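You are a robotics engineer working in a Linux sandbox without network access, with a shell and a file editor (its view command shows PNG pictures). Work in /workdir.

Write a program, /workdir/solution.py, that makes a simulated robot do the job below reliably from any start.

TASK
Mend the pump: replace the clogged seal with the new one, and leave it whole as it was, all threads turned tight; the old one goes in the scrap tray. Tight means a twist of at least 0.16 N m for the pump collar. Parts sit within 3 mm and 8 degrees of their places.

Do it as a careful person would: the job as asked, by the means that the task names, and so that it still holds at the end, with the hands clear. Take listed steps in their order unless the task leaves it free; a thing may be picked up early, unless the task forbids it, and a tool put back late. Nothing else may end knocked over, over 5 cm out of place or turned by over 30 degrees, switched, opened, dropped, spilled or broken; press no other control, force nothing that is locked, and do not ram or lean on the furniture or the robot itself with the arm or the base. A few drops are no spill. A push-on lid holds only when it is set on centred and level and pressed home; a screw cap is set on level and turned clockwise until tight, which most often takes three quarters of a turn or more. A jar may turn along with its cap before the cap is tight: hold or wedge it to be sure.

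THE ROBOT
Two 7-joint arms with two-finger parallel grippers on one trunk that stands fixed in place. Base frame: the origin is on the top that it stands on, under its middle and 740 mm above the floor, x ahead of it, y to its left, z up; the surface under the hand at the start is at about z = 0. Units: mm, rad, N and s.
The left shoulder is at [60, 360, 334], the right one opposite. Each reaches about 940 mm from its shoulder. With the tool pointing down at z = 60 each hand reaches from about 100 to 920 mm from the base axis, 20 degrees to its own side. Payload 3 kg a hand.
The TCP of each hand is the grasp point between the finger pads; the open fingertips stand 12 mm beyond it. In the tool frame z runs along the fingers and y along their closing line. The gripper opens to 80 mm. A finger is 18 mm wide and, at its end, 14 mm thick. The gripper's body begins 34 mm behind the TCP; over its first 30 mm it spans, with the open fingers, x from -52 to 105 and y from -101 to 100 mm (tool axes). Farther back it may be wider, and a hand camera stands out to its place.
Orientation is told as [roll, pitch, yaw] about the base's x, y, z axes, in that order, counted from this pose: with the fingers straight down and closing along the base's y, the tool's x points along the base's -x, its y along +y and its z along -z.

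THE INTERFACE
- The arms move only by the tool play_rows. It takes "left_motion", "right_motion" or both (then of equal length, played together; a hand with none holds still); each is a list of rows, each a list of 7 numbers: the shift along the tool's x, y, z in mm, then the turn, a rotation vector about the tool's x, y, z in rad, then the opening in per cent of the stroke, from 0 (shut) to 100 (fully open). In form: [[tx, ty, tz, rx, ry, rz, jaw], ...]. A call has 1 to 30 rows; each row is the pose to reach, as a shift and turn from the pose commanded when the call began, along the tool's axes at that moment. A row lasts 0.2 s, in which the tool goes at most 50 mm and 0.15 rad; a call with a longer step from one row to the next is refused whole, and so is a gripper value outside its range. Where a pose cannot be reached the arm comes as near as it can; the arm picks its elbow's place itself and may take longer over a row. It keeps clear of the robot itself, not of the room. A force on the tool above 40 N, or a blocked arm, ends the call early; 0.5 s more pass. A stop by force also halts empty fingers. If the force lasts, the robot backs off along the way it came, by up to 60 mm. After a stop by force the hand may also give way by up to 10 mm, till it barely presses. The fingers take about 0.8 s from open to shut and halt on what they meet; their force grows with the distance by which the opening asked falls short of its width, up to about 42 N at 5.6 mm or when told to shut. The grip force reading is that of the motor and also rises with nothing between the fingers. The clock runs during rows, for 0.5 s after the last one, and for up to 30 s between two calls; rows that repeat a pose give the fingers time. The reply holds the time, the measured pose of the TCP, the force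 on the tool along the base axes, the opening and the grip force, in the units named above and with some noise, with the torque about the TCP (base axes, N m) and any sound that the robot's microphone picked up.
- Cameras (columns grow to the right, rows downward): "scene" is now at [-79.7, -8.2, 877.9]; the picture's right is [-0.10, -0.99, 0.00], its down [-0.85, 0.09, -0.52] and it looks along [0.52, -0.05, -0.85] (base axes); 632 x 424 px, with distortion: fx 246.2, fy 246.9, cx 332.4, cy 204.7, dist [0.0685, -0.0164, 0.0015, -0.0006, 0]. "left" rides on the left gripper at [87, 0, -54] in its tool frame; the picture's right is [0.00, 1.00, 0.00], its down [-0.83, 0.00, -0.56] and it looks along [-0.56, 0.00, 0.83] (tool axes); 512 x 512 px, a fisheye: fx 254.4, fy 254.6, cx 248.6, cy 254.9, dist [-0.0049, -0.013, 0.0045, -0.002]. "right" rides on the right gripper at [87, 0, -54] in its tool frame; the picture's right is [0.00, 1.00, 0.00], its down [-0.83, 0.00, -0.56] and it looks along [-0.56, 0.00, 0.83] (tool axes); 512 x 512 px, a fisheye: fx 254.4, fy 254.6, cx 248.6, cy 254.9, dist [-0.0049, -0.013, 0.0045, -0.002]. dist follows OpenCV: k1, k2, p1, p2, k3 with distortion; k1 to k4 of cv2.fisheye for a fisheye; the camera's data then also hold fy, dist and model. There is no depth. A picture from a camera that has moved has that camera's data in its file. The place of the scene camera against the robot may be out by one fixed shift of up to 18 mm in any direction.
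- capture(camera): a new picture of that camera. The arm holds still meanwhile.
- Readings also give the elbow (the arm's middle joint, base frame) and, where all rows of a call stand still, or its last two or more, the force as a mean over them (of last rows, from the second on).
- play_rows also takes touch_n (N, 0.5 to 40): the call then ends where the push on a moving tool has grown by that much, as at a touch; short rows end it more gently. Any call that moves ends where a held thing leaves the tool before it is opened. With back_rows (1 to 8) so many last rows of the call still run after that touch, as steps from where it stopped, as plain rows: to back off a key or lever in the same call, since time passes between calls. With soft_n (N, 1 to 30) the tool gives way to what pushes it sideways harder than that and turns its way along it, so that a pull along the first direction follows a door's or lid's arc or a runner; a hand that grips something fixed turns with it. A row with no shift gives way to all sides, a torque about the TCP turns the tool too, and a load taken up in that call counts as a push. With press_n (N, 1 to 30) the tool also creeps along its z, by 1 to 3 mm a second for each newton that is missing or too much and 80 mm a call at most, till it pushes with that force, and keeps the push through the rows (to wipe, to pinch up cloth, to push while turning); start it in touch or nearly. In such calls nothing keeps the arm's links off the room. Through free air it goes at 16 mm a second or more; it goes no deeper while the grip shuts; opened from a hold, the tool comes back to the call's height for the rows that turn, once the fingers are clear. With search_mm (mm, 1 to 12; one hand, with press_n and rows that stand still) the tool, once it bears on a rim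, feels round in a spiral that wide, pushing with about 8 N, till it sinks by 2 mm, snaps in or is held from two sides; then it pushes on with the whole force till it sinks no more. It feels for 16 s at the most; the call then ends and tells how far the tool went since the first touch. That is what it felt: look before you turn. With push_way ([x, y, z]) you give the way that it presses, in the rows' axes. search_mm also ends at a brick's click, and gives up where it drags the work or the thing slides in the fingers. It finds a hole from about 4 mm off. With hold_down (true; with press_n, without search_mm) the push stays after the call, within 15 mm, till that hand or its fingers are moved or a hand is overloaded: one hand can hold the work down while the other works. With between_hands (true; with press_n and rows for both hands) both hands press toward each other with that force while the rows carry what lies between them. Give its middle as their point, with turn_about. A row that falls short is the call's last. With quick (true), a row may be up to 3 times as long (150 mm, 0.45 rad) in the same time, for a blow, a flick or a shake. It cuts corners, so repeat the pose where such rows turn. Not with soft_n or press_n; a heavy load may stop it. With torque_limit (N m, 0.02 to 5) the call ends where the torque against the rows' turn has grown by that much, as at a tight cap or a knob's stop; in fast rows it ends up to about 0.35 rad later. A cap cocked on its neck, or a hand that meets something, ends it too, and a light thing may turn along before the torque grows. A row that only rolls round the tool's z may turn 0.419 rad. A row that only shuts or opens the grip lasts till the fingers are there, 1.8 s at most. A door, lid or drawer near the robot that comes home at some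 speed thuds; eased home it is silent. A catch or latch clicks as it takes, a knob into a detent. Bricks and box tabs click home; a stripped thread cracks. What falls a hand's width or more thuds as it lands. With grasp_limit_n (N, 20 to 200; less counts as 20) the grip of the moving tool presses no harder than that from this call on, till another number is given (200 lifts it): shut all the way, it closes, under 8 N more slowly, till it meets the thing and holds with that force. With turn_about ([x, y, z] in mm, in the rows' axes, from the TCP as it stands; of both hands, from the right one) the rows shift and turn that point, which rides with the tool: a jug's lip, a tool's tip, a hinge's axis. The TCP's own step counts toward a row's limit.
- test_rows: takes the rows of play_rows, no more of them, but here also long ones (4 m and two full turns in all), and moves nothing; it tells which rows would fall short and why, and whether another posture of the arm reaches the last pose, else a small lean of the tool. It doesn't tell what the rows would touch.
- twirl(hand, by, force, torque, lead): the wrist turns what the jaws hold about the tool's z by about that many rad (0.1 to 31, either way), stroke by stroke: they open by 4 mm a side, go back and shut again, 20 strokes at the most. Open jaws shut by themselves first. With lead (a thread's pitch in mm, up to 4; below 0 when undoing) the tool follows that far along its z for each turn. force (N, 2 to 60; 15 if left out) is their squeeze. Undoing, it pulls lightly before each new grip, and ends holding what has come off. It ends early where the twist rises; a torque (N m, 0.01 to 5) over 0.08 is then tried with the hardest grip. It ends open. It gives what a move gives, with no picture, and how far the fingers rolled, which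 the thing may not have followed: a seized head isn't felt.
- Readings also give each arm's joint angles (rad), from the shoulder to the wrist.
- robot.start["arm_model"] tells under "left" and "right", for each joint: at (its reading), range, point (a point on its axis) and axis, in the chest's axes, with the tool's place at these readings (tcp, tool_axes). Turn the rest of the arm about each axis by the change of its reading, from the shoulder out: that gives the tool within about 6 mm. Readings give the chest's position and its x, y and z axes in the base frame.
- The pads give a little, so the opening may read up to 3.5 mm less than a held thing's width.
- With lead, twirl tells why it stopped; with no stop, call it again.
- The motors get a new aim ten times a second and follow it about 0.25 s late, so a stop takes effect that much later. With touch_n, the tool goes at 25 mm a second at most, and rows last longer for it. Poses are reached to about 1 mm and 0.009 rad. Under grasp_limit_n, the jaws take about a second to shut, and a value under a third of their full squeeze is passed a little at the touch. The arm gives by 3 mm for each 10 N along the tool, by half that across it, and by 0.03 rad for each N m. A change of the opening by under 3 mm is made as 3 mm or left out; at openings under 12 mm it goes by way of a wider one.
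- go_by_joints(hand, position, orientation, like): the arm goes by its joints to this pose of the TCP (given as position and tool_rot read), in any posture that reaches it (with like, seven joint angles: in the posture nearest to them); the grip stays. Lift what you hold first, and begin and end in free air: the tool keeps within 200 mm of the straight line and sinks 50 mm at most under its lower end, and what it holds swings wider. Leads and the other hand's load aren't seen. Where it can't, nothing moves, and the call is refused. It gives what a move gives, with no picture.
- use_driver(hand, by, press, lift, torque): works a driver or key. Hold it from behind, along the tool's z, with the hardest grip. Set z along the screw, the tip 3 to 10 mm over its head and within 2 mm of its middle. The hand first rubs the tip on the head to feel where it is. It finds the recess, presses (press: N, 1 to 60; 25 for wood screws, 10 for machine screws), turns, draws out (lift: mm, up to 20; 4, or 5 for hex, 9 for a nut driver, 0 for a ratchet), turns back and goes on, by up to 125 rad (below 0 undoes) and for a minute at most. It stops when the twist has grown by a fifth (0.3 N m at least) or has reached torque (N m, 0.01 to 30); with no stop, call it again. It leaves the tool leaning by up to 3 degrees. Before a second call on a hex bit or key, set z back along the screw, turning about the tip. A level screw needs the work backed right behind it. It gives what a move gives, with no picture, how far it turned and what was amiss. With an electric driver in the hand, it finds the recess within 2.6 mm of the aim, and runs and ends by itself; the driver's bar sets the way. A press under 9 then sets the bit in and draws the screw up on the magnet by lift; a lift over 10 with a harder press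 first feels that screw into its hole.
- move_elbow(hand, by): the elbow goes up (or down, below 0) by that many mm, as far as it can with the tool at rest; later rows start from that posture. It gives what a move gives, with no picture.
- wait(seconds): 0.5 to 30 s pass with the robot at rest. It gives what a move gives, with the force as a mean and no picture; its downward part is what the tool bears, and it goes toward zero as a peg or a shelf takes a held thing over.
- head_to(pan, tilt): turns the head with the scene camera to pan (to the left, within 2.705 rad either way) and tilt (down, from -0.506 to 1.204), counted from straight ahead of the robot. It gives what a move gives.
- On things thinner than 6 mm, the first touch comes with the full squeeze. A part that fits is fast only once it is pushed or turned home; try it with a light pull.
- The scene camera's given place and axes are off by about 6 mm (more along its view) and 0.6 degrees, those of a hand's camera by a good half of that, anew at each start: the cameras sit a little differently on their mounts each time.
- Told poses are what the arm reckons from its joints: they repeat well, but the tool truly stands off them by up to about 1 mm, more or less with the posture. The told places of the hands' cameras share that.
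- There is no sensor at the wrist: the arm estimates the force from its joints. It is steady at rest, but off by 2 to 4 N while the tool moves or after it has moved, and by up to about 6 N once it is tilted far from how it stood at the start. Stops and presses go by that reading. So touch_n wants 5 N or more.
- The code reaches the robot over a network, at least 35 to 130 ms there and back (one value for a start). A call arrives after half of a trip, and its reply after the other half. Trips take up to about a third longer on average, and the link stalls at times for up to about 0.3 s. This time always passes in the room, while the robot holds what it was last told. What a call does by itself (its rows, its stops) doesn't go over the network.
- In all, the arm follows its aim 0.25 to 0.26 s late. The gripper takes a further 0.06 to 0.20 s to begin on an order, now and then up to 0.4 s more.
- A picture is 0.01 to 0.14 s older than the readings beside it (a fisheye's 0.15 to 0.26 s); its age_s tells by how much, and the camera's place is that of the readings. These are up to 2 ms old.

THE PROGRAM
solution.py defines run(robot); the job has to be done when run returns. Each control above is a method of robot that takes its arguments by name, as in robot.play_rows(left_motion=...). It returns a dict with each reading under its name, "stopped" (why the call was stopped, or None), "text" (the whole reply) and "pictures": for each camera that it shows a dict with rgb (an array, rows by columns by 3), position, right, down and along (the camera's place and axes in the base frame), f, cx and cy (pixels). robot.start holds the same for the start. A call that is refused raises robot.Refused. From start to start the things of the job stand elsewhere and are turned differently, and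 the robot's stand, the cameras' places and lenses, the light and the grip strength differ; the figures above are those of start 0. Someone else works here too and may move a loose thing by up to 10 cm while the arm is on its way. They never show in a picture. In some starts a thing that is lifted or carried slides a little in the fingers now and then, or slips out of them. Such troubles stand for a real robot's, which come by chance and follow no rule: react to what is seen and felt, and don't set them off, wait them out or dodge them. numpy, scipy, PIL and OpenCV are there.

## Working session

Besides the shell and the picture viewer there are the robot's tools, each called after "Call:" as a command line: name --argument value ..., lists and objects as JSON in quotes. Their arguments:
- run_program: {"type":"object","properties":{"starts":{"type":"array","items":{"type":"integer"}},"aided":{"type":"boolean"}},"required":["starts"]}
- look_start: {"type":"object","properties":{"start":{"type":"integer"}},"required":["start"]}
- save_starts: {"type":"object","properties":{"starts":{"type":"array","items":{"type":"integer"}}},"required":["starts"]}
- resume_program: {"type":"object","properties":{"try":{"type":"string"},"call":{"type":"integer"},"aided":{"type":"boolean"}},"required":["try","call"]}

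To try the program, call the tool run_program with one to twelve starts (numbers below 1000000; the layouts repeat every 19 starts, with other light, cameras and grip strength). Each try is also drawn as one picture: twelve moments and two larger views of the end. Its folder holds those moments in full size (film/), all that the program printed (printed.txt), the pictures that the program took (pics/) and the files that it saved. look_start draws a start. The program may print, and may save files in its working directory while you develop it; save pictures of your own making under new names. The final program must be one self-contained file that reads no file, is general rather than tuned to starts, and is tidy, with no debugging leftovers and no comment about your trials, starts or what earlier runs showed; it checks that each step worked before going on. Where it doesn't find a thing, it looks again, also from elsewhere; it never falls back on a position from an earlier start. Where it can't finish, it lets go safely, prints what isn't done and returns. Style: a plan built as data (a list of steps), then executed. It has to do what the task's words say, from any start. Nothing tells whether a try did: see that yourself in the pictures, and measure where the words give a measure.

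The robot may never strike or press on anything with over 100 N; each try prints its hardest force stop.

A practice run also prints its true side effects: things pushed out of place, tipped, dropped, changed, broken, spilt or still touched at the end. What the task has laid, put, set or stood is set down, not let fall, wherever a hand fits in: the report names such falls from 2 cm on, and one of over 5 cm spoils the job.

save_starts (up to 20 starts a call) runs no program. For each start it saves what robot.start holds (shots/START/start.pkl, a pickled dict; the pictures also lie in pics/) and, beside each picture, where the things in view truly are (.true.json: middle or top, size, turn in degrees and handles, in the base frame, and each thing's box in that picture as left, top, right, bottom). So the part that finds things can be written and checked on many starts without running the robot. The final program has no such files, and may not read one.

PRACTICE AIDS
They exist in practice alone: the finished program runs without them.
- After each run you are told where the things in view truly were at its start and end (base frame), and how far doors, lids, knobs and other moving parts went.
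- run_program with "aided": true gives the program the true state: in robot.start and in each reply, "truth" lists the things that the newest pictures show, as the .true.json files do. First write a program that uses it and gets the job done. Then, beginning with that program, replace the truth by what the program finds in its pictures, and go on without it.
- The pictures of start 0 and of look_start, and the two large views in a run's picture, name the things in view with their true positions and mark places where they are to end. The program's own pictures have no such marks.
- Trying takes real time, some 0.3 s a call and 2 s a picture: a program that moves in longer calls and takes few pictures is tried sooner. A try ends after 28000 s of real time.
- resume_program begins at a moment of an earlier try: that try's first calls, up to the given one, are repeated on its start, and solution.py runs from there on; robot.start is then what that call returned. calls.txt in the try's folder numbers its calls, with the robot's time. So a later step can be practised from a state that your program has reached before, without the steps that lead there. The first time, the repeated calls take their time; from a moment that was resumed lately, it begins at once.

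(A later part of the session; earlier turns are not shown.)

```bash
cd /workdir; cat src/c_room.py src/d_plan.py
```

```text
# ------------------------------------------------------------------ the things

UPRIGHT, ON_SIDE, UPSIDE_DOWN = (0, 0), (90, 0), (180, 90)    # degrees of tilt, and of twist about the own axis


@dataclass(frozen=True)
class Part:
    """A round part of the pump; its heights count from its underside."""
    rings: tuple         # (radius, from, to) of each cylinder that it is made of, and of circles on its ends
    lies: tuple          # the ways in which it can rest when it is not upright
    grip: float          # height of the TCP in a grasp
    seat: float          # height of its underside over the table when it is in the pump
    squeeze: float
    proud: float = 0.0   # how much higher it rests there before it is pressed or turned home
    spout: float = 0.0   # how far a spout stands out from the axis

    @property
    def radius(self):
        return max(ring[0] for ring in self.rings)

    @property
    def height(self):
        return self.rings[-1][2]

    @property
    def opening(self):
        return 2 * self.radius + 16

    @property
    def overlap(self):
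        """How far it can slide down in the fingers before it leaves them."""
        return self.height - self.grip + 12

    def depth(self, axes):
        """How far it reaches down from its middle when it is turned to these axes."""
        across, up = np.hypot(axes[..., 0, 2:], axes[..., 1, 2:]), axes[..., 2, 2:]
        return np.max([radius * across + (self.height / 2 - end) * up for radius, *ends in self.rings for end in ends], 0)

    def foot(self, place, axes):
        """Where the middle of its underside is when it rests on a place, turned to these axes."""
        return place + self.depth(axes) * UP - self.height / 2 * axes[..., 2]


SEAL = Part(((5.3, 0, 0), (8.5, 0, 6), (13, 6, 16), (5.3, 16, 16)), ((50, 0), ON_SIDE, UPSIDE_DOWN),
            grip=20.0, seat=101, squeeze=20)
PARTS = {
    "head": Part(((3.9, 0, 0), (14.2, 0, 16), (17.2, 16, 19.5), (15.4, 22, 22)), ((79, 77), (79, -77), UPSIDE_DOWN),
                 grip=18.5, seat=143, squeeze=200, proud=6.5, spout=52),
    "spring": Part(((9, 0, 22),), (ON_SIDE,), grip=16.0, seat=120, squeeze=20),
    "collar": Part(((18.6, 0, 0), (22, 0, 40), (5.5, 40, 40)), (ON_SIDE, UPSIDE_DOWN),
                   grip=41.0, seat=80, squeeze=200, proud=9.0),
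    "old seal": SEAL,
    "new seal": SEAL,
}
BARREL = ((17.5, 91, 92.5), (12, 92.5, 107), (9.5, 107, 107),    # flange, tube and bore
          (5, 100, 143), (2.8, 152, 152))                        # plunger and its tip
JUG_HALF = np.array([55, 55, 36.0])
TRAY_HALF, TRAY_FLOOR = np.array([55, 45, 12.5]), 4.0
LEAFLET_WIDTH, LEAFLET_DEPTH, LEAFLET_HEIGHT, LEAFLET_LEAN = 420.0, 193.0, 265.0, 30 * DEG
PLUNGER_TOP, PLUNGER_PLAY = 152.0, 28.0
CLEAR = PLUNGER_TOP + 22  # from this height on, fingers and parts may travel over the pump
PANEL_BEHIND = 450.0     # the bench's back panel stands this far beyond the jug, which is bolted down
LEAD = 3.0 / math.tau    # how far the collar's thread rises for each rad


@dataclass
class Thing:
    place: np.ndarray    # the middle of what it rests on
    yaw: float = 0.0
    lie: tuple = UPRIGHT  # a part that has fallen tilts toward its yaw

    @property
    def axes(self):
        return Rotation.from_euler("ZYZ", (self.yaw / DEG, *self.lie), degrees=True).as_matrix()

    @property
    def fallen(self):
        return self.lie != UPRIGHT

    @property
    def on_side(self):
        return self.lie not in (UPRIGHT, UPSIDE_DOWN)

    @property
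    def site(self):
        """What a part stands on."""
        return "pump" if self.place[2] > 50 else "tray" if self.place[2] > 2 else "table"


@dataclass
class Room:
    """What stands where, and how much room that leaves."""
    things: dict = field(default_factory=dict)

    def without(self, name):
        return Room({key: thing for key, thing in self.things.items() if key != name})

    def floor(self, place):
        """The place on the table, or in the tray, that lies under the given one."""
        place = place * [1, 1, 0]
        return place + TRAY_FLOOR * UP * (self.distances("tray", place + TRAY_HALF * UP) < -12)

    def distances(self, name, points):
        """Distance of the points from one thing, less the berth that it is given."""
        place, yaw = self.things[name].place, self.things[name].yaw
        if name == "jug":
            body = box_distance(points, place + JUG_HALF * UP, JUG_HALF, yaw, 10)
            frame = box_distance(points, place, (64, 64, 18), yaw)
            tabs = box_distance(points, place, (14, 84, 6), yaw)
            return np.min([body, frame, tabs, column_distance(points, place, 30, 78)], 0) - 4
        if name == "plunger":
            return np.minimum(column_distance(points, place, 22, 120), column_distance(points, place, 5, PLUNGER_TOP))
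        if name == "tray":
            return box_distance(points, place + TRAY_HALF * UP, TRAY_HALF, yaw) - 6
        if name == "leaflet":
            x, y, z = np.moveaxis((points - place) @ about_z(yaw), -1, 0)
            face = z * math.sin(LEAFLET_LEAN) - (x + LEAFLET_DEPTH / 2) * math.cos(LEAFLET_LEAN)
            out = np.stack([face, np.abs(y) - LEAFLET_WIDTH / 2, z - LEAFLET_HEIGHT, x - LEAFLET_DEPTH / 2], -1)
            out = np.concatenate([out[..., :1], np.linalg.norm(np.maximum(out[..., 1:], 0), axis=-1, keepdims=True)], -1)
            beyond = np.maximum(-LEAFLET_DEPTH / 2 - x, 0)
            return np.max([out[..., 0], np.hypot(out[..., 1], beyond)], 0) - 16
        if name == "panel":
            return place[0] - points[..., 0] - 15
        if name == "unseen":
            return points[..., 2] - place[2]
        part, axes = PARTS[name], self.things[name].axes
        points = (points - place - part.depth(axes) * UP) @ axes
        distance = column_distance(np.abs(points), (0, 0), part.radius, part.height / 2)
        if part.spout:
            distance = np.minimum(distance, rod_distance(points, 6 * UP, (part.spout - 5, 0, 6), 7))
        return distance - 4

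    @staticmethod
    def robot_distance(points):
        """Distance from the camera post and the feet of the arms."""
        side = np.abs(points * [0, 1, 0]) + points * [1, 0, 1]
        return np.min([box_distance(side, (0, 0, 92), (70, 28, 13)), box_distance(side, (0, 0, 40), (42, 37, 48)),
                       column_distance(side, (0, 0), 51, 40), rod_distance(side, (-8, 0, 100), (-160, 0, 820), 21),
                       rod_distance(side, (-160, 0, 850), (-110, 0, 860), 80),
                       box_distance(side, (20, 360, 0), (115, 95, 22), rounding=15),
                       column_distance(side, (60, 360), 96, 147),
                       box_distance(side, (20, 360, 0), (110, 78, 110), rounding=45)], 0) - 10

    def slack(self, balls, touch=(), loose=0):
        """Room to spare between each set of balls and each thing; the last `loose` balls may meet those in touch."""
        points, radii = balls[..., :3], balls[..., 3]
        spare = {name: self.distances(name, points) for name in self.things}
        spare.update(table=points[..., 2] - 2, robot=self.robot_distance(points))
        for name in set(touch) & set(spare):
            spare[name][:, balls.shape[1] - loose:] = np.inf
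        return np.column_stack([(distance - radii).min(1) for distance in spare.values()])


# ------------------------------------------------------------------ planning of poses and ways

YAWS = np.arange(0, 360, 5) * DEG
SPOUT_YAWS = YAWS[np.abs(np.cos(YAWS)) > 0.75]    # those that keep the fingers off a spout at yaw 0
PITCHES = np.array([0, -15, 15, -30, -42, -51]) * DEG
REST = np.array([0.64, -0.87, -0.79, 2.43, -0.58, 1.43, 0.16])    # either arm, out of the way with its tool down
CEILING = 560.0          # the hands stay under this
HOVER = 45.0             # how far over a grasp or a set-down the hand stops to look
PUMP = ("plunger", "head", "spring", "collar", "old seal", "new seal")


@dataclass
class Station:
    """A pose for one hand, with the postures from there out into free air."""
    hand: str
    point: np.ndarray
    axes: np.ndarray
    path: np.ndarray
    cost: float
    sweep: float = 0.0   # how far the hand can turn anticlockwise there


@dataclass
class Hold:
    """A part in a hand: where its underside is and how it is turned, in the tool's axes."""
    name: str
    hand: str
    place: np.ndarray
    axes: np.ndarray
    lying: bool          # whether it lay on its side when it was taken

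    @classmethod
    def of(cls, name, thing, hand, point, axes):
        """The hold of fingers that close on a thing. They turn one that lies square; its top is the end at the wrist."""
        if thing.lying:
            thing = replace(thing, yaw=heading(axes) + math.pi * (axes[2, 0] > 0))
        place, own = PARTS[name].stance(thing)
        return cls(name, hand, axes.T @ (place - point) * [1, 0, 1], axes.T @ own, thing.lying)

    def thing(self, point, axes):
        """The part as it is at a pose of the tool."""
        part, place, own = PARTS[self.name], point + axes @ self.place, axes @ self.axes
        if own[2, 2] > 0.7:
            return Thing(place, heading(own))
        return Thing(place + part.height / 2 * own[:, 2] - part.radius * UP, heading(own[:, 2:]), True)

    def balls(self):
        part = PARTS[self.name]
        balls = [(0, 0, part.height / 2, math.hypot(part.radius, part.height / 2))]
        if part.spout:
            balls += [(part.spout - back, 0, part.grip, 9) for back in (20, 6)]
        return posed(np.array(balls, float), self.place[None], self.axes[None])[0]


def other(hand):
    return HANDS[hand == "left"]


def motion(a, b):
    """The cost of going from one posture to another; rolling the forearm swings the hand about most."""
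    change = a - b
    return np.abs(change) @ [1, 5, 1, 5, 10, 5, 1.5] + 3 * abs(change[0] + change[2])


class Planner:
    """Finds poses and ways that keep the arms off the things and off each other."""

    def __init__(self, start, room):
        self.room, self.random = room, np.random.default_rng(0)
        self.arms = {hand: Arm(start["arm_model"][hand], np.array(start["chest position"])) for hand in HANDS}
        self.refused = {hand: np.empty((0, 3, 3)) for hand in HANDS}

    def slack(self, hand, q, balls, touch=(), beside=REST):
        """Room to spare toward each thing in each posture, with the other arm at rest or in the posture beside."""
        arm = self.arms[hand]
        outline = arm.balls(q, balls)
        neighbour = self.arms[other(hand)].balls(beside[None], gripper_balls(50))
        column, moving = outline[:1, :4], outline[:, np.sum(arm.link <= 2):]
        wrist = outline[:, np.sum(arm.link <= 4):]
        barrel = outline[:, 4:7]
        own = np.linalg.norm(wrist[:, :, None, :3] - barrel[:, None, :, :3], axis=-1) - wrist[:, :, None, 3] - barrel[:, None, :, 3]
        point, axes = arm.tool(q)
        shunned = np.abs(self.marks(hand, q)[:, None] - self.refused[hand]).max((2, 3)).min(1, initial=100)
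        return np.column_stack([self.room.slack(moving, touch, len(balls) - len(GRIPPER)), gaps(outline, neighbour) - 12,
                                gaps(wrist, column) - 10, own.min((1, 2)) - 10, shunned - 25,
                                CEILING - point[:, 2], -100 * (axes[:, 2, 2] + 0.1)])

    def marks(self, hand, q):
        """Three points on the tool that tell its pose in each posture."""
        return posed(np.array([(0, 0, 0, 0), (0, 80, -60, 0), (80, 0, -60, 0)], float), *self.arms[hand].tool(q))[..., :3]

    def shun(self, hand, posture):
        """Keep away from a pose that the robot would not take."""
        self.refused[hand] = np.vstack([self.refused[hand], self.marks(hand, posture[None])])

    def stations(self, hand, points, axes, costs, balls, touch, ways_out, tries=400):
        """The sound ones among the poses, cheapest first.

        Each of ways_out is a rise and a retreat along the tool, made one after the other.
        """
        arm, points = self.arms[hand], np.broadcast_to(points, (len(axes), 3))
        costs = np.broadcast_to(costs, len(axes))
        chosen = np.flatnonzero(self.room.slack(posed(balls, points, axes), touch, len(balls) - len(GRIPPER)).min(1) > 0)
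        if not len(chosen):
            return []
        chosen = np.resize(self.random.permutation(chosen), tries)
        q, sound = arm.postures(points[chosen], axes[chosen], self.random)
        path = q[:, None]
        for rise, retreat in ways_out:
            chosen, path = chosen[sound], path[sound]
            if not len(chosen):
                return []
            more, sound = arm.follow(path[:, -1], rise * UP - retreat * axes[chosen, :, 2], steps=2)
            path, sound = np.concatenate([path, more[:, 1:]], 1), sound[:, -1]
        chosen, path = chosen[sound], path[sound]
        if not len(chosen):
            return []
        distinct = np.unique(np.column_stack([chosen, np.round(path[:, 0, :5] / 0.4)]), axis=0, return_index=True)[1]
        chosen, path = chosen[distinct], path[distinct]
        slack = self.slack(hand, path.reshape(-1, 7), balls, touch).reshape(len(path), -1).min(1)
        cost = costs[chosen] + np.maximum(15 - slack, 0) + self.strain(hand, path)
        return [Station(hand, points[chosen[i]], axes[chosen[i]], path[i], cost[i]) for i in np.argsort(cost) if slack[i] > 0]

    def strain(self, hand, path):
        """The cost of postures near the joints' limits, with a low elbow or with a rolled forearm."""
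        arm, q = self.arms[hand], path[:, 0]
        axes, origins = arm.frames(q)
        elbow = axes[:, 3] @ arm.point[3] + origins[:, 3]
        return (60 * np.maximum(0.12 - arm.spare(path).min(1), 0) + np.maximum(630 - elbow[:, 2], 0) / 15
                + np.maximum(-60 - elbow[:, 0], 0) / 8 + 2 * np.abs(q[:, 4]) + 1.5 * np.abs(q[:, 2]))

    def lookouts(self, place, balls):
        """Stations from which a hand's camera looks down on a place, each from another side; balls go by hand."""
        x, y, z, yaw, pitch = combinations((-70, 0, 70), (-70, 0, 70), (70, 120, 190), YAWS[::3], PITCHES[:4])
        offsets, best = np.column_stack([x, y, z]), {}
        costs = np.linalg.norm(offsets - (70 if place[2] else 120) * UP, axis=1) / 3 + tilt_cost(pitch, 0) / 2
        chosen = costs + self.random.uniform(0, 60, len(costs)) < 60
        found = [station for hand in HANDS for station in self.stations(
            hand, place + offsets[chosen], facing(yaw, pitch)[chosen], costs[chosen], balls[hand], (), [], tries=800)]
        for station in sorted(found, key=lambda station: station.cost):
            best.setdefault(tuple(station.axes[:2, 0] > 0), station)
        return list(best.values())

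    def grasps(self, hand, name, pitch, roll=0.0):
        """Stations at which the hand can take a part; one that lies is taken across, near the end toward the wrist."""
        part, thing = PARTS[name], self.room.things[name]
        yaws = thing.yaw + (YAWS[::36] if thing.lying else SPOUT_YAWS if part.spout else YAWS)
        along = thing.lying * np.sign(pitch) * (part.grip + 1.5 - part.height / 2)
        points = thing.place + about_z(yaws) @ [along, 0, grip_height(part, pitch, roll)]
        touch = PUMP if thing.site == "pump" else (name, "table", thing.site)
        rise = max(HOVER, CLEAR - thing.place[2]) if thing.site == "pump" else HOVER
        return self.stations(hand, points, facing(yaws, pitch, roll), tilt_cost(pitch, roll),
                             gripper_balls(part.opening), touch, [(rise, 0)])

    def set_down(self, hold, goal, posture, limit=np.inf):
        """The cheapest station for putting a held part at its goal that can be reached from the posture, or None."""
        name, part, jug = hold.name, PARTS[hold.name], self.room.things["jug"]
        places, touch, rise, costs = jug.place[None] + part.seat * UP, PUMP + ("jug",), CLEAR - part.seat, np.zeros(1)
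        if goal == "tray":
            places, touch, rise = self.room.things["tray"].place[None] + TRAY_FLOOR * UP, ("tray", "table"), HOVER
        elif goal == "table":
            (places, costs), touch, rise = self.free_places(name), ("table",), HOVER
        yaws = [self.room.things["plunger"].yaw] if goal == "pump" and part.spout else YAWS[::1 + (goal == "table")]
        if hold.lying and goal == "table":    # it lay badly, so try any other place and way
            costs, yaws = self.random.uniform(0, 300, len(places)), self.random.choice(YAWS, 3)
        index, yaws = combinations(range(len(places)), yaws)
        index = index.astype(int)
        places, axes = part.stance(Thing(places[index], yaws, hold.lying and goal != "pump"))
        axes = axes @ hold.axes.T
        balls = np.vstack([gripper_balls(part.opening), hold.balls()])
        room, self.room = self.room, self.room.without(name)
        try:
            ends = self.stations(hold.hand, places - axes @ hold.place, axes, costs[index], balls, touch,
                                 [(max(rise, HOVER), 0)], tries=int(np.clip(12 * len(index), 150, 900)))
            ends = [replace(end, cost=end.cost + motion(end.path[-1], posture)) for end in ends]
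            return self.reachable([end for end in ends if end.cost < limit], posture, balls)
        finally:
            self.room = room

    def reachable(self, stations, posture, balls, beside=REST, tries=3):
        """The cheapest of the stations to which there is a way from the posture, or None."""
        tried = []
        for station in sorted(stations, key=lambda station: station.cost):
            if len(tried) < tries and all(motion(station.path[-1], failed) > 8 for failed in tried):
                if self.route(station.hand, posture, station.path[-1], balls, beside):
                    return station
                tried.append(station.path[-1])
        return None

    def free_places(self, name):
        """Places on the table with room for a part, and what each costs."""
        part, jug = PARTS[name], self.room.things["jug"]
        x, y = combinations(np.arange(90, 460, 15), np.arange(-390, 391, 15))
        places = np.column_stack([x, y, np.zeros(len(x))])
        room = self.room.without(name)
        spare = np.min([room.distances(thing, places + 10 * UP) for thing in room.things]
                       + [room.robot_distance(places + 10 * UP)], 0) - max(part.radius, part.spout - 15)
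        costs = (np.linalg.norm(places - jug.place, axis=1) / 15 + np.maximum(60 - spare, 0) / 3
                 + np.maximum(110 - room.distances("leaflet", places), 0) / 15)
        best = [i for i in np.argsort(costs) if spare[i] > 28][:250]
        return places[best], costs[best]

    def transfer(self, name, goal, postures):
        """The best grasp from which a part can be brought to its goal, or None."""
        part, thing = PARTS[name], self.room.things[name]
        leans = [(pitch, 0.0) for pitch in PITCHES]
        if goal == "table":
            leans += [(pitch, roll * DEG) for roll in (10, -10, 16, -16) for pitch in PITCHES[:4]]
        best, least, empty = None, np.inf, gripper_balls(part.opening)
        for pitch, roll in leans[:1] if name == "collar" and goal == "pump" else leans:
            if least < tilt_cost(pitch, roll) + 20:
                continue
            for hand in HANDS:
                grasps = self.grasps(hand, name, pitch, roll)
                for grasp in grasps:
                    grasp.cost += 0.3 * motion(grasp.path[-1], postures[hand])
                grasps.sort(key=lambda station: station.cost)
                for grasp in grasps[:4 if part.spout or thing.lying else 1]:
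                    hold = Hold.of(name, thing, hand, grasp.point, grasp.axes)
                    end = self.set_down(hold, goal, grasp.path[-1], least - grasp.cost)
                    if end and self.route(hand, postures[hand], grasp.path[-1], empty):
                        best, least = grasp, grasp.cost + end.cost
        return best

    def strokes(self, hand):
        """The station on the collar from which the hand can turn it farthest, or None."""
        arm, part = self.arms[hand], PARTS["collar"]
        point = self.room.things["jug"].place + (part.seat + part.grip) * UP
        balls, rise, step = gripper_balls(part.opening), CLEAR - part.seat, 0.25
        found = self.stations(hand, point, facing(YAWS), 0, balls, PUMP, [(rise, 0)], tries=250)
        if not found:
            return None
        sound = True
        for end in (0, -1):
            path, fine = arm.follow(np.array([station.path[end] for station in found]), np.zeros(3), 16 * step, 16)
            roomy = self.slack(hand, path.reshape(-1, 7), balls, PUMP).min(1).reshape(len(path), -1) > 0
            sound = sound & fine & roomy & (arm.spare(path) > 0.03)
        sweeps = (np.cumprod(sound, 1).sum(1) - 1) * step
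        best = np.argmin([station.cost + 60 / max(sweep, 0.01) for station, sweep in zip(found, sweeps)])
        return replace(found[best], sweep=sweeps[best], cost=found[best].cost + 60 / max(sweeps[best], 0.01))

    def pulls(self):
        """Two stations, or None: one hand pulls the head off while the other holds the jug down."""
        things, part = self.room.things, PARTS["head"]
        head, jug, pairs = things["head"], things["jug"], []
        x, y, yaw, pitch, roll = combinations(*[(-38, -19, 0, 19, 38)] * 2, YAWS[::4], np.array([-58, -45, -30, 30, 45]) * DEG,
                                              np.array([-45, -25, 0, 25, 45]) * DEG)
        press = facing(yaw, pitch, roll)
        tips = jug.place + np.column_stack([x, y, np.full(len(x), 83)]) @ about_z(jug.yaw).T - 3 * press[:, :, 2]
        lean = 15 * (1 + press[:, 2, 2])
        for hand in HANDS:
            yaws, pitches = combinations(SPOUT_YAWS, PITCHES)
            pullers = self.stations(hand, head.place + part.grip * UP, facing(head.yaw + yaws, pitches), tilt_cost(pitches, 0) / 2,
                                    gripper_balls(part.opening), PUMP, [(PLUNGER_PLAY, 0), (30, 0)], tries=1500)
            things["head"] = Thing(head.place + PLUNGER_PLAY * UP, head.yaw)
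            holders = self.stations(other(hand), tips, press, lean, gripper_balls(0), ("jug",), [(14, 0), (20, 40)], tries=4000)
            things["head"] = head
            if not pullers or not holders:
                continue
            pullers, holders = pullers[::1 + len(pullers) // 90], holders[::1 + len(holders) // 300]
            upper, lower = (np.array([station.path for station in stations]) for stations in (pullers, holders))
            gap = np.min([gaps(self.arms[hand].balls(upper[:, i], gripper_balls(opening)),
                               self.arms[other(hand)].balls(lower[:, k], gripper_balls(0)))
                          for i, k, opening in ((0, 4, part.opening), (4, 4, part.opening), (2, 0, 34), (2, 2, 34), (4, 0, 34))], 0)
            cost = np.add.outer([s.cost for s in pullers], [s.cost for s in holders]) + np.maximum(35 - gap, 0)
            pairs += [(cost[i, k], pullers[i], holders[k]) for i, k in np.argwhere(gap > 12)]
        tried = []
        for _, puller, holder in sorted(pairs, key=lambda pair: pair[0]):
            if len(tried) < 8 and all(motion(holder.path[-1], failed) > 8 for failed in tried):
                if (self.route(holder.hand, REST, holder.path[-1], gripper_balls(0))
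                        and self.route(puller.hand, REST, puller.path[-1], gripper_balls(part.opening), holder.path[-1])):
                    return puller, holder
                tried.append(holder.path[-1])
        return None

    def route(self, hand, start, goal, balls, beside=REST, effort=120):
        """Postures that lead from start to goal through free air, as low as may be; None if there are none."""
        arm = self.arms[hand]
        floor = np.minimum(self.slack(hand, np.array([start, goal]), balls, beside=beside).min(0), 12) - 1

        def advance(a, b):
            """How far each line from a posture of a to one of b is free, as a share of it."""
            steps, done = 1 + (np.abs(b - a).max(1) / 0.04).astype(int), np.zeros(len(a), int)
            busy = np.arange(len(a))
            while len(busy):
                ahead = max(60 // len(busy), 3)
                shares = np.minimum((done[busy, None] + np.arange(1, ahead + 1)) / steps[busy, None], 1)
                lines = a[busy, None] + shares[..., None] * (b - a)[busy, None]
                free = (self.slack(hand, lines.reshape(-1, 7), balls, beside=beside) > floor).all(1).reshape(shares.shape)
                done[busy] += np.cumprod(free, 1).sum(1)
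                busy = busy[free.all(1) & (done[busy] < steps[busy])]
            return np.minimum(done / steps, 1)

        def clear(a, b):
            return advance(a[None], b[None])[0] == 1

        def rise(q):
            path, sound = arm.follow(q[None], 320 * UP, steps=8)
            path = path[0, sound[0]]
            return path[:1 + np.cumprod(advance(path[:-1], path[1:]) == 1).sum()] if len(path) > 1 else path

        if clear(start, goal):
            return [goal]
        outs, ins = rise(start), rise(goal)
        for i, k in sorted(itertools.product(range(0, len(outs)), range(0, len(ins))), key=sum)[1:30]:
            if clear(outs[i], ins[k]):
                way = [*outs[:i + 1], *ins[k::-1]]
                break
        else:
            way = self.explore(arm, outs, ins, advance, effort)
        if way is None and effort and min(motion(start, REST), motion(goal, REST)) > 5:
            back = self.route(hand, start, REST, balls, beside)
            forth = back and self.route(hand, REST, goal, balls, beside)
            way = forth and [start, *back, *forth]
        if way is None:
            return None
        short = [way.pop(0)]
        while way:
            reach = next(n for n in range(len(way) - 1, -1, -1) if n == 0 or clear(short[-1], way[n]))
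            short.append(way[reach])
            way = way[reach + 1:]
        return short[1:]

    def explore(self, arm, outs, ins, advance, effort):
        """Grow a tree of free postures from each of two chains until they meet; return the way through."""
        trees = [[chain, np.arange(len(chain)) - 1] for chain in (outs, ins)]
        low = np.maximum(np.minimum(outs[0], ins[0]) - 0.9, arm.range[:, 0] + JOINT_SPARE)
        high = np.minimum(np.maximum(outs[0], ins[0]) + 0.9, arm.range[:, 1] - JOINT_SPARE)

        def grow(tree, aims, stride):
            nearest = np.linalg.norm(aims[:, None] - tree[0], axis=2).argmin(1)
            way = aims - tree[0][nearest]
            way *= stride / np.maximum(np.abs(way).max(1, keepdims=True), stride)
            share = advance(tree[0][nearest], tree[0][nearest] + way)
            fresh = tree[0][nearest] + share[:, None] * way
            tree[:] = np.vstack([tree[0], fresh]), np.r_[tree[1], nearest]
            return fresh

        def branch(tree, index):
            return [] if index < 0 else branch(tree, tree[1][index]) + [tree[0][index]]

        for turn in range(effort):
            own, far = trees[turn % 2], trees[1 - turn % 2]
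            seeds = own[0][self.random.integers(len(own[0]), size=12)]
            points, axes = arm.tool(seeds)
            nearby = arm.solve(points + self.random.normal(30 * UP, 50, (12, 3)), turned(self.random.normal(0, 0.3, (12, 3))) @ axes,
                               seeds + self.random.normal(0, 0.15, (12, 7)), rounds=4, keep=0)[0]
            fresh = grow(own, np.vstack([nearby, self.random.uniform(low, high, (12, 7))]), 0.7)
            met = np.flatnonzero(np.abs(grow(far, fresh, 1.5) - fresh).max(1) < 1e-6)
            if len(met):
                first, second = (branch(tree, len(tree[0]) - len(fresh) + met[0]) for tree in trees)
                return first + second[-2::-1]
        return None


def grip_height(part, pitch, roll):
    """Height of the TCP over a part's underside that keeps the leaning fingertips off the table."""
    tips = 12 * math.cos(pitch) * math.cos(roll) + 9 * abs(math.sin(pitch)) + (part.radius + 19) * abs(math.sin(roll))
    return max(part.grip, tips + 1.5)


def tilt_cost(pitch, roll):
    return (0.6 * np.abs(pitch) + 5 * np.abs(roll)) / DEG
```

```bash
cd /workdir; cat src/e_body.py src/f2_eyes.py
```

```text
# ------------------------------------------------------------------ moving the robot

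class Body:
    """Moves the arms and keeps the latest readings."""

    def __init__(self, robot, planner):
        self.robot, self.planner, self.now = robot, planner, dict(robot.start)
        self.opening = {hand: min(self.now[hand + "_gripper_width"], 80.0) for hand in HANDS}
        self.load = {hand: np.empty((0, 4)) for hand in HANDS}
        self.aim = {hand: self.pose(hand)[1] for hand in HANDS}
        self.perch = {hand: 0.0 for hand in HANDS}    # the height at which each hand was last in free air
        self.heard = ""

    def call(self, control, **arguments):
        reply = getattr(self.robot, control)(**arguments)
        self.now.update(reply)
        self.heard += " ".join(line for line in reply["text"].splitlines() if line.startswith("heard"))
        return reply

    def pose(self, hand):
        axes = Rotation.from_euler("xyz", self.now[hand + "_tool_rot"]).as_matrix() * [-1, 1, -1]
        return np.array(self.now[hand + "_position"], float), axes

    def joints(self, hand):
        return np.array(self.now[hand + "_joint angles"], float)

    def width(self, hand):
        return self.now[hand + "_gripper_width"]

    def lift_force(self, hand):
        return self.now[hand + "_wrist_force"][2]

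    def balls(self, hand):
        """The gripper and its load, in the tool's axes."""
        return np.vstack([gripper_balls(max(self.width(hand), self.opening[hand])), self.load[hand]])

    def play(self, hand, shifts, spins=0.0, **options):
        """Play rows of shifts (base axes) and turns about the vertical; tell whether they ran to their end."""
        axes = self.pose(hand)[1]
        if Rotation.from_matrix(axes.T @ self.aim[hand]).magnitude() < 0.02:
            axes = self.aim[hand]
        spins = np.broadcast_to(spins, len(shifts))
        rows = np.column_stack([np.array(shifts) @ axes, np.outer(spins, axes[2]), np.full(len(spins), self.opening[hand] / 0.8)])
        reply = self.call("play_rows", **{hand + "_motion": rows.tolist()}, **options)
        self.aim[hand] = axes if reply["stopped"] else about_z(spins[-1]) @ axes
        if "out of reach" in reply["text"]:
            self.planner.shun(hand, self.joints(hand))
            raise Trouble(f"the {hand} arm does not reach that far")
        return not reply["stopped"]

    def slide(self, hand, shift, pace=12.0, stay=0, **options):
        """Shift the hand by pace mm a row and hold it there for stay more rows."""
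        rows = int(np.clip(math.ceil(np.linalg.norm(shift) / pace), 1, 30 - stay))
        return self.play(hand, np.outer(np.minimum(np.arange(1, rows + stay + 1) / rows, 1), shift), **options)

    def rise_to(self, hand, height, **options):
        if height > self.pose(hand)[0][2] + 1:
            self.slide(hand, (height - self.pose(hand)[0][2]) * UP, **options)

    def spin(self, hand, angle, rise=0.0, pace=0.14, **options):
        """Turn the hand about the vertical; tell how far it went and whether it ran to its end."""
        before = self.pose(hand)[1]
        shares = np.linspace(0, 1, 2 + int(abs(angle) / pace))[1:]
        free = self.play(hand, np.outer(shares, rise * UP), shares * angle, **options)
        return angle / 2 + wrap(heading(self.pose(hand)[1] @ before.T) - angle / 2), free

    def jaws(self, hand, opening, **options):
        if opening != self.opening[hand] or options:
            self.opening[hand] = opening
            self.play(hand, [np.zeros(3)], **options)

    def lower(self, hand, height, overrun=0.0):
        """Go straight down to a height of the TCP, or by overrun below it; return the height at which it ends.

        A touch ends the move. One that comes early is tried again, as the force reading may mislead.
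        """
        for _ in range(4):
            top = self.pose(hand)[0][2]
            brisk = np.arange(5, top - height - 5, 5)[:20]
            done = brisk[-1] if len(brisk) else 0
            drops = np.r_[brisk, np.linspace(done, top - height + overrun, 9)[1:]]
            free = self.play(hand, np.outer(-drops, UP), touch_n=7)
            reached = self.pose(hand)[0][2]
            if free or reached < height + 1.5 or reached > top - 1:
                break
        return reached

    def hop(self, hand, posture, pose=None, splits=2):
        """Go to a posture, if need be in shorter hops; tell whether the robot would do it."""
        point, axes = pose or (value[0] for value in self.planner.arms[hand].tool(posture[None]))
        angles = Rotation.from_matrix(axes * [-1, 1, -1]).as_euler("xyz")
        try:
            stopped = self.call("go_by_joints", hand=hand, position=point.tolist(), orientation=angles.tolist(),
                                like=posture.tolist())["stopped"]
        except self.robot.Refused:
            if splits:
                return self.hop(hand, (self.joints(hand) + posture) / 2, None, splits - 1) and self.hop(hand, posture, pose, splits - 1)
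            self.planner.shun(hand, posture)
            return False
        self.aim[hand], self.perch[hand] = axes, self.pose(hand)[0][2]
        if stopped:
            raise Trouble(f"the {hand} arm was stopped on its way: {stopped}")
        return True

    def travel(self, hand, posture, pose=None):
        """Take the hand through free air to a posture, and there to the exact pose if one is given."""
        arm = self.planner.arms[hand]
        for _ in range(3):
            start, hops = self.joints(hand), []
            route = self.planner.route(hand, start, posture, self.balls(hand), self.joints(other(hand))) or []
            for a, b in zip([start] + route, route):
                length = np.linalg.norm(np.diff(arm.tool(np.linspace(a, b, 9))[0], axis=0), axis=1).sum()
                count = 1 + int(max(np.abs((b - a) * [1, 1, 1, 1, 1, 1, 0.4]).max() / 0.8, length / 220))
                hops += list(np.linspace(a, b, count + 1)[1:])
            if hops and all(self.hop(hand, hop) for hop in hops[:-1]) and self.hop(hand, posture, pose):
                return
        raise Trouble(f"there is no free way for the {hand} arm")

    def approach(self, station, point=None, axes=None):
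        """Go to the outer end of a station, or to a pose close to that."""
        arm = self.planner.arms[station.hand]
        low, high = arm.tool(station.path[[0, -1]])[0]
        point = station.point + high - low if point is None else point
        axes = station.axes if axes is None else axes
        self.travel(station.hand, arm.solve(point, axes, station.path[-1:])[0][0], (point, axes))

    def rest(self, *hands):
        """Take arms out of the way; where the other arm bars the way, that one goes first."""
        for hand in hands:
            start, beside = self.joints(hand), self.joints(other(hand))
            if np.abs(start - REST).max() > 0.2:
                barred = not self.planner.route(hand, start, REST, self.balls(hand), beside, effort=0)
                if barred and np.abs(beside - REST).max() > 0.2:
                    self.travel(other(hand), REST)
                self.travel(hand, REST)

    def picture(self, camera):
        """A picture that is taken once everything has come to rest."""
        self.call("wait", seconds=0.5)
        return self.call("capture", camera=camera)["pictures"][camera]


# ------------------------------------------------------------------ finding the things

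HEAD_TURNS = ((0.0, 1.15), (0.35, 1.0), (-0.35, 1.0))
TABLE_MIDDLE, TABLE_REACH = (250, 0), (320, 440)
STRAY = 125.0            # how far round its last place a thing is sought
SURE_AFAR = {"jug": 0.3, "tray": 0.55, "new seal": 0.55, "leaflet": 0.2}
SURE_NEAR = {"jug": 0.28, "tray": 0.4, "head": 0.42, "spring": 0.41, "collar": 0.47, "old seal": 0.45, "new seal": 0.45}


class Eyes:
    """Finds the things: roughly with the scene camera, and exactly with the cameras on the hands."""

    def __init__(self, body, room):
        self.body, self.room = body, room
        self.mounts = {}                  # place and axes of each hand's camera, in the tool's axes
        self.afar = {}                    # the things as the scene camera last saw them
        self.scene_shift = np.zeros(3)    # what its places are out by
        self.first = None                 # its picture before anything was touched
        self.mirages = []                 # places where a part was seen, but the fingers found none

    def calibrate(self, hand):
        """Find how a hand's camera sits, by the finger pads that it sees."""
        for opening in (80, 65, 50):
            self.body.jaws(hand, opening)
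            view, (point, axes) = View(self.body.picture(hand)), self.body.pose(hand)
            view.position, view.axes = (view.position - point) @ axes, view.axes @ axes
            lines = pad_outline(self.body.width(hand))
            view.position = view.position - view.slide(lines, (12, 8, 15))
            for _ in range(2):
                shift, turn = view.settle(lines, view.position, (3, 2, 4, 0.006, 0.006, 0.006))
                view.position, view.axes = view.position - shift @ turn, view.axes @ turn
            if view.match(lines) > 0.65:
                self.mounts[hand] = view.position, view.axes
                return
        raise Trouble(f"the {hand} camera does not show the fingers")

    def overview(self):
        """A picture of the scene without the arms."""
        view = View(self.body.picture("scene"))
        for hand, arm in self.body.planner.arms.items():
            view.hide_balls(arm.balls(self.body.joints(hand)[None], self.body.balls(hand))[0] + [0, 0, 0, 10])
        return view

    def close_view(self, hand, hold):
        """A picture from a hand, without the gripper and what it holds."""
        view, (point, axes) = View(self.body.picture(hand)), self.body.pose(hand)
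        place, turn = self.mounts[hand]
        view.position, view.axes = point + axes @ place, turn @ axes.T
        view.hide_balls(posed(gripper_balls(self.body.width(hand)), point[None], axes[None])[0])
        if hold and hold.hand == hand:
            part = PARTS[hold.name]
            hull = np.vstack([ring(part.radius + 1, height, 16) for height in (-3, part.height)])
            view.hide(point + (hold.place + hull @ hold.axes.T) @ axes.T)
        return view

    def survey(self):
        """Seek the things all over the table, turning the head for those that do not show."""
        for pan, tilt in HEAD_TURNS:
            self.body.call("head_to", pan=pan, tilt=tilt)
            view = self.first = self.overview()
            for name in SURE_AFAR.keys() - self.afar.keys():
                thing, score = spot(view, name, TABLE_MIDDLE, TABLE_REACH)
                if score > SURE_AFAR[name]:
                    self.afar[name] = thing
            if len(self.afar) == len(SURE_AFAR):
                break
        missing = SURE_AFAR.keys() - self.afar.keys() - {"leaflet"}
        if missing:
            raise Trouble(f"there is no {' and no '.join(sorted(missing))} to be seen")
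        self.correct(np.zeros(3))

    def correct(self, shift):
        """Enter what the scene camera saw in the room, put right by the shift."""
        self.scene_shift = shift
        self.room.things.update({name: Thing(thing.place + shift, thing.yaw) for name, thing in self.afar.items()})

    def glance(self):
        """See from afar whether loose things were moved; enter and name those that were."""
        view, moved = self.overview(), []
        for name in sorted(self.afar.keys() - {"jug"}):
            known = self.afar[name]
            found, score = spot(view, name, known.place, STRAY)
            if score > max(shows(view, name, known) + 0.3, SURE_AFAR[name]) and math.dist(found.place, known.place) > 8:
                self.afar[name], self.room.things[name] = found, Thing(found.place + self.scene_shift, found.yaw)
                moved.append(name)
        return moved

    def changes(self, name):
        """Places on the table that look otherwise than at first, though no other thing is known to be there."""
        view, others = self.overview(), self.room.without(name).things
        view.position = view.position + self.scene_shift
        view.hide(others["jug"].place + np.vstack([rim(60, 60, 0), rim(57, 57, 72), ring(20, CLEAR, 12)]))
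        change = np.linalg.norm(blurred(view.rgb - self.first.rgb, 0.8), axis=-1)
        change = np.maximum(change / np.median(change) - 2, 0) * view.shown
        grid = combinations(about(TABLE_MIDDLE[0], TABLE_REACH[0], 4), about(0, TABLE_REACH[1] + 80, 4), [12]).T
        marks = sample(blurred(change, 2) - blurred(change, 5), view.project(grid[None]))[0]
        for part in PARTS.keys() & others.keys():
            marks[self.room.distances(part, grid) < 4] = 0
        places = []
        while marks.max() > 0.3 and len(places) < 4:
            places.append(self.room.floor(grid[marks.argmax()]))
            marks[np.linalg.norm(grid - grid[marks.argmax()], axis=1) < 30] = 0
        return places

    def pump(self, view, reach):
        """Where the pump's axis is, or None if too little of it shows."""
        heights = {name: thing.place[2] for name, thing in self.room.things.items() if thing.site == "pump"}
        axis = self.room.things["jug"].place
        axis = axis + view.slide(pump_outline(view, axis, heights), (reach, reach, 0))
        for _ in range(2):
            axis = axis + view.settle(pump_outline(view, axis, heights), axis, (2, 2, 0, 0, 0, 0))[0]
        return axis if view.match(pump_outline(view, axis, heights)) > SURE_NEAR["jug"] else None

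    def tray(self, view):
        found, score = spot(view, "tray", self.room.things["tray"].place, STRAY)
        return found if score > SURE_NEAR["tray"] else None

    def part(self, view, name, lost):
        """Seek a part where it is thought to be, and then round about; None if it does not show.

        One that was lost may rest in any way. Less is asked of a likeness that is found where it is expected.
        """
        known, sure = self.room.things[name], SURE_NEAR[name]
        if lost:
            found, score = self.candidate(view, name, known, 24, (UPRIGHT, *PARTS[name].lies))
            score += 0.1
        else:
            found, score = self.candidate(view, name, known, 12, [known.lie])
            score += 0.15 * (math.dist(found.place, known.place) < 4)
        if score < sure + 0.15 * (not lost or name == "spring") and not known.fallen:
            tiles = itertools.product(about(0, STRAY - 25, 50), about(0, STRAY - 25, 50), [0])
            found, score = max([(found, score)] + [
                self.candidate(view, name, Thing(self.room.floor(known.place + tile), known.yaw), 25, [UPRIGHT])
                for tile in tiles], key=itemgetter(1))
        return replace(found, place=self.room.floor(found.place)) if score > sure else None

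    def candidate(self, view, name, near, reach, lies):
        """What looks most like a part within reach of a place, and its score: 0 where it cannot be that part."""
        found, score = sight_spring(view, near, reach) if name == "spring" else recognise(view, name, near, reach, lies)
        room, axis = self.room.without(name).without("tray"), found.place + np.outer((5, 13), UP)
        spare = [room.distances(thing, axis) + 12 * (thing == "leaflet") for thing in room.things]
        taken = np.min([room.robot_distance(axis) + 20, *spare]) < 0
        mirage = any(math.dist(found.place, place) < 8 for place in self.mirages)
        miscoloured = PARTS[name] is SEAL and (shows(view, "new seal", found) > -0.3) != (name == "new seal")
        return found, score * (not (taken or mirage or miscoloured))
```

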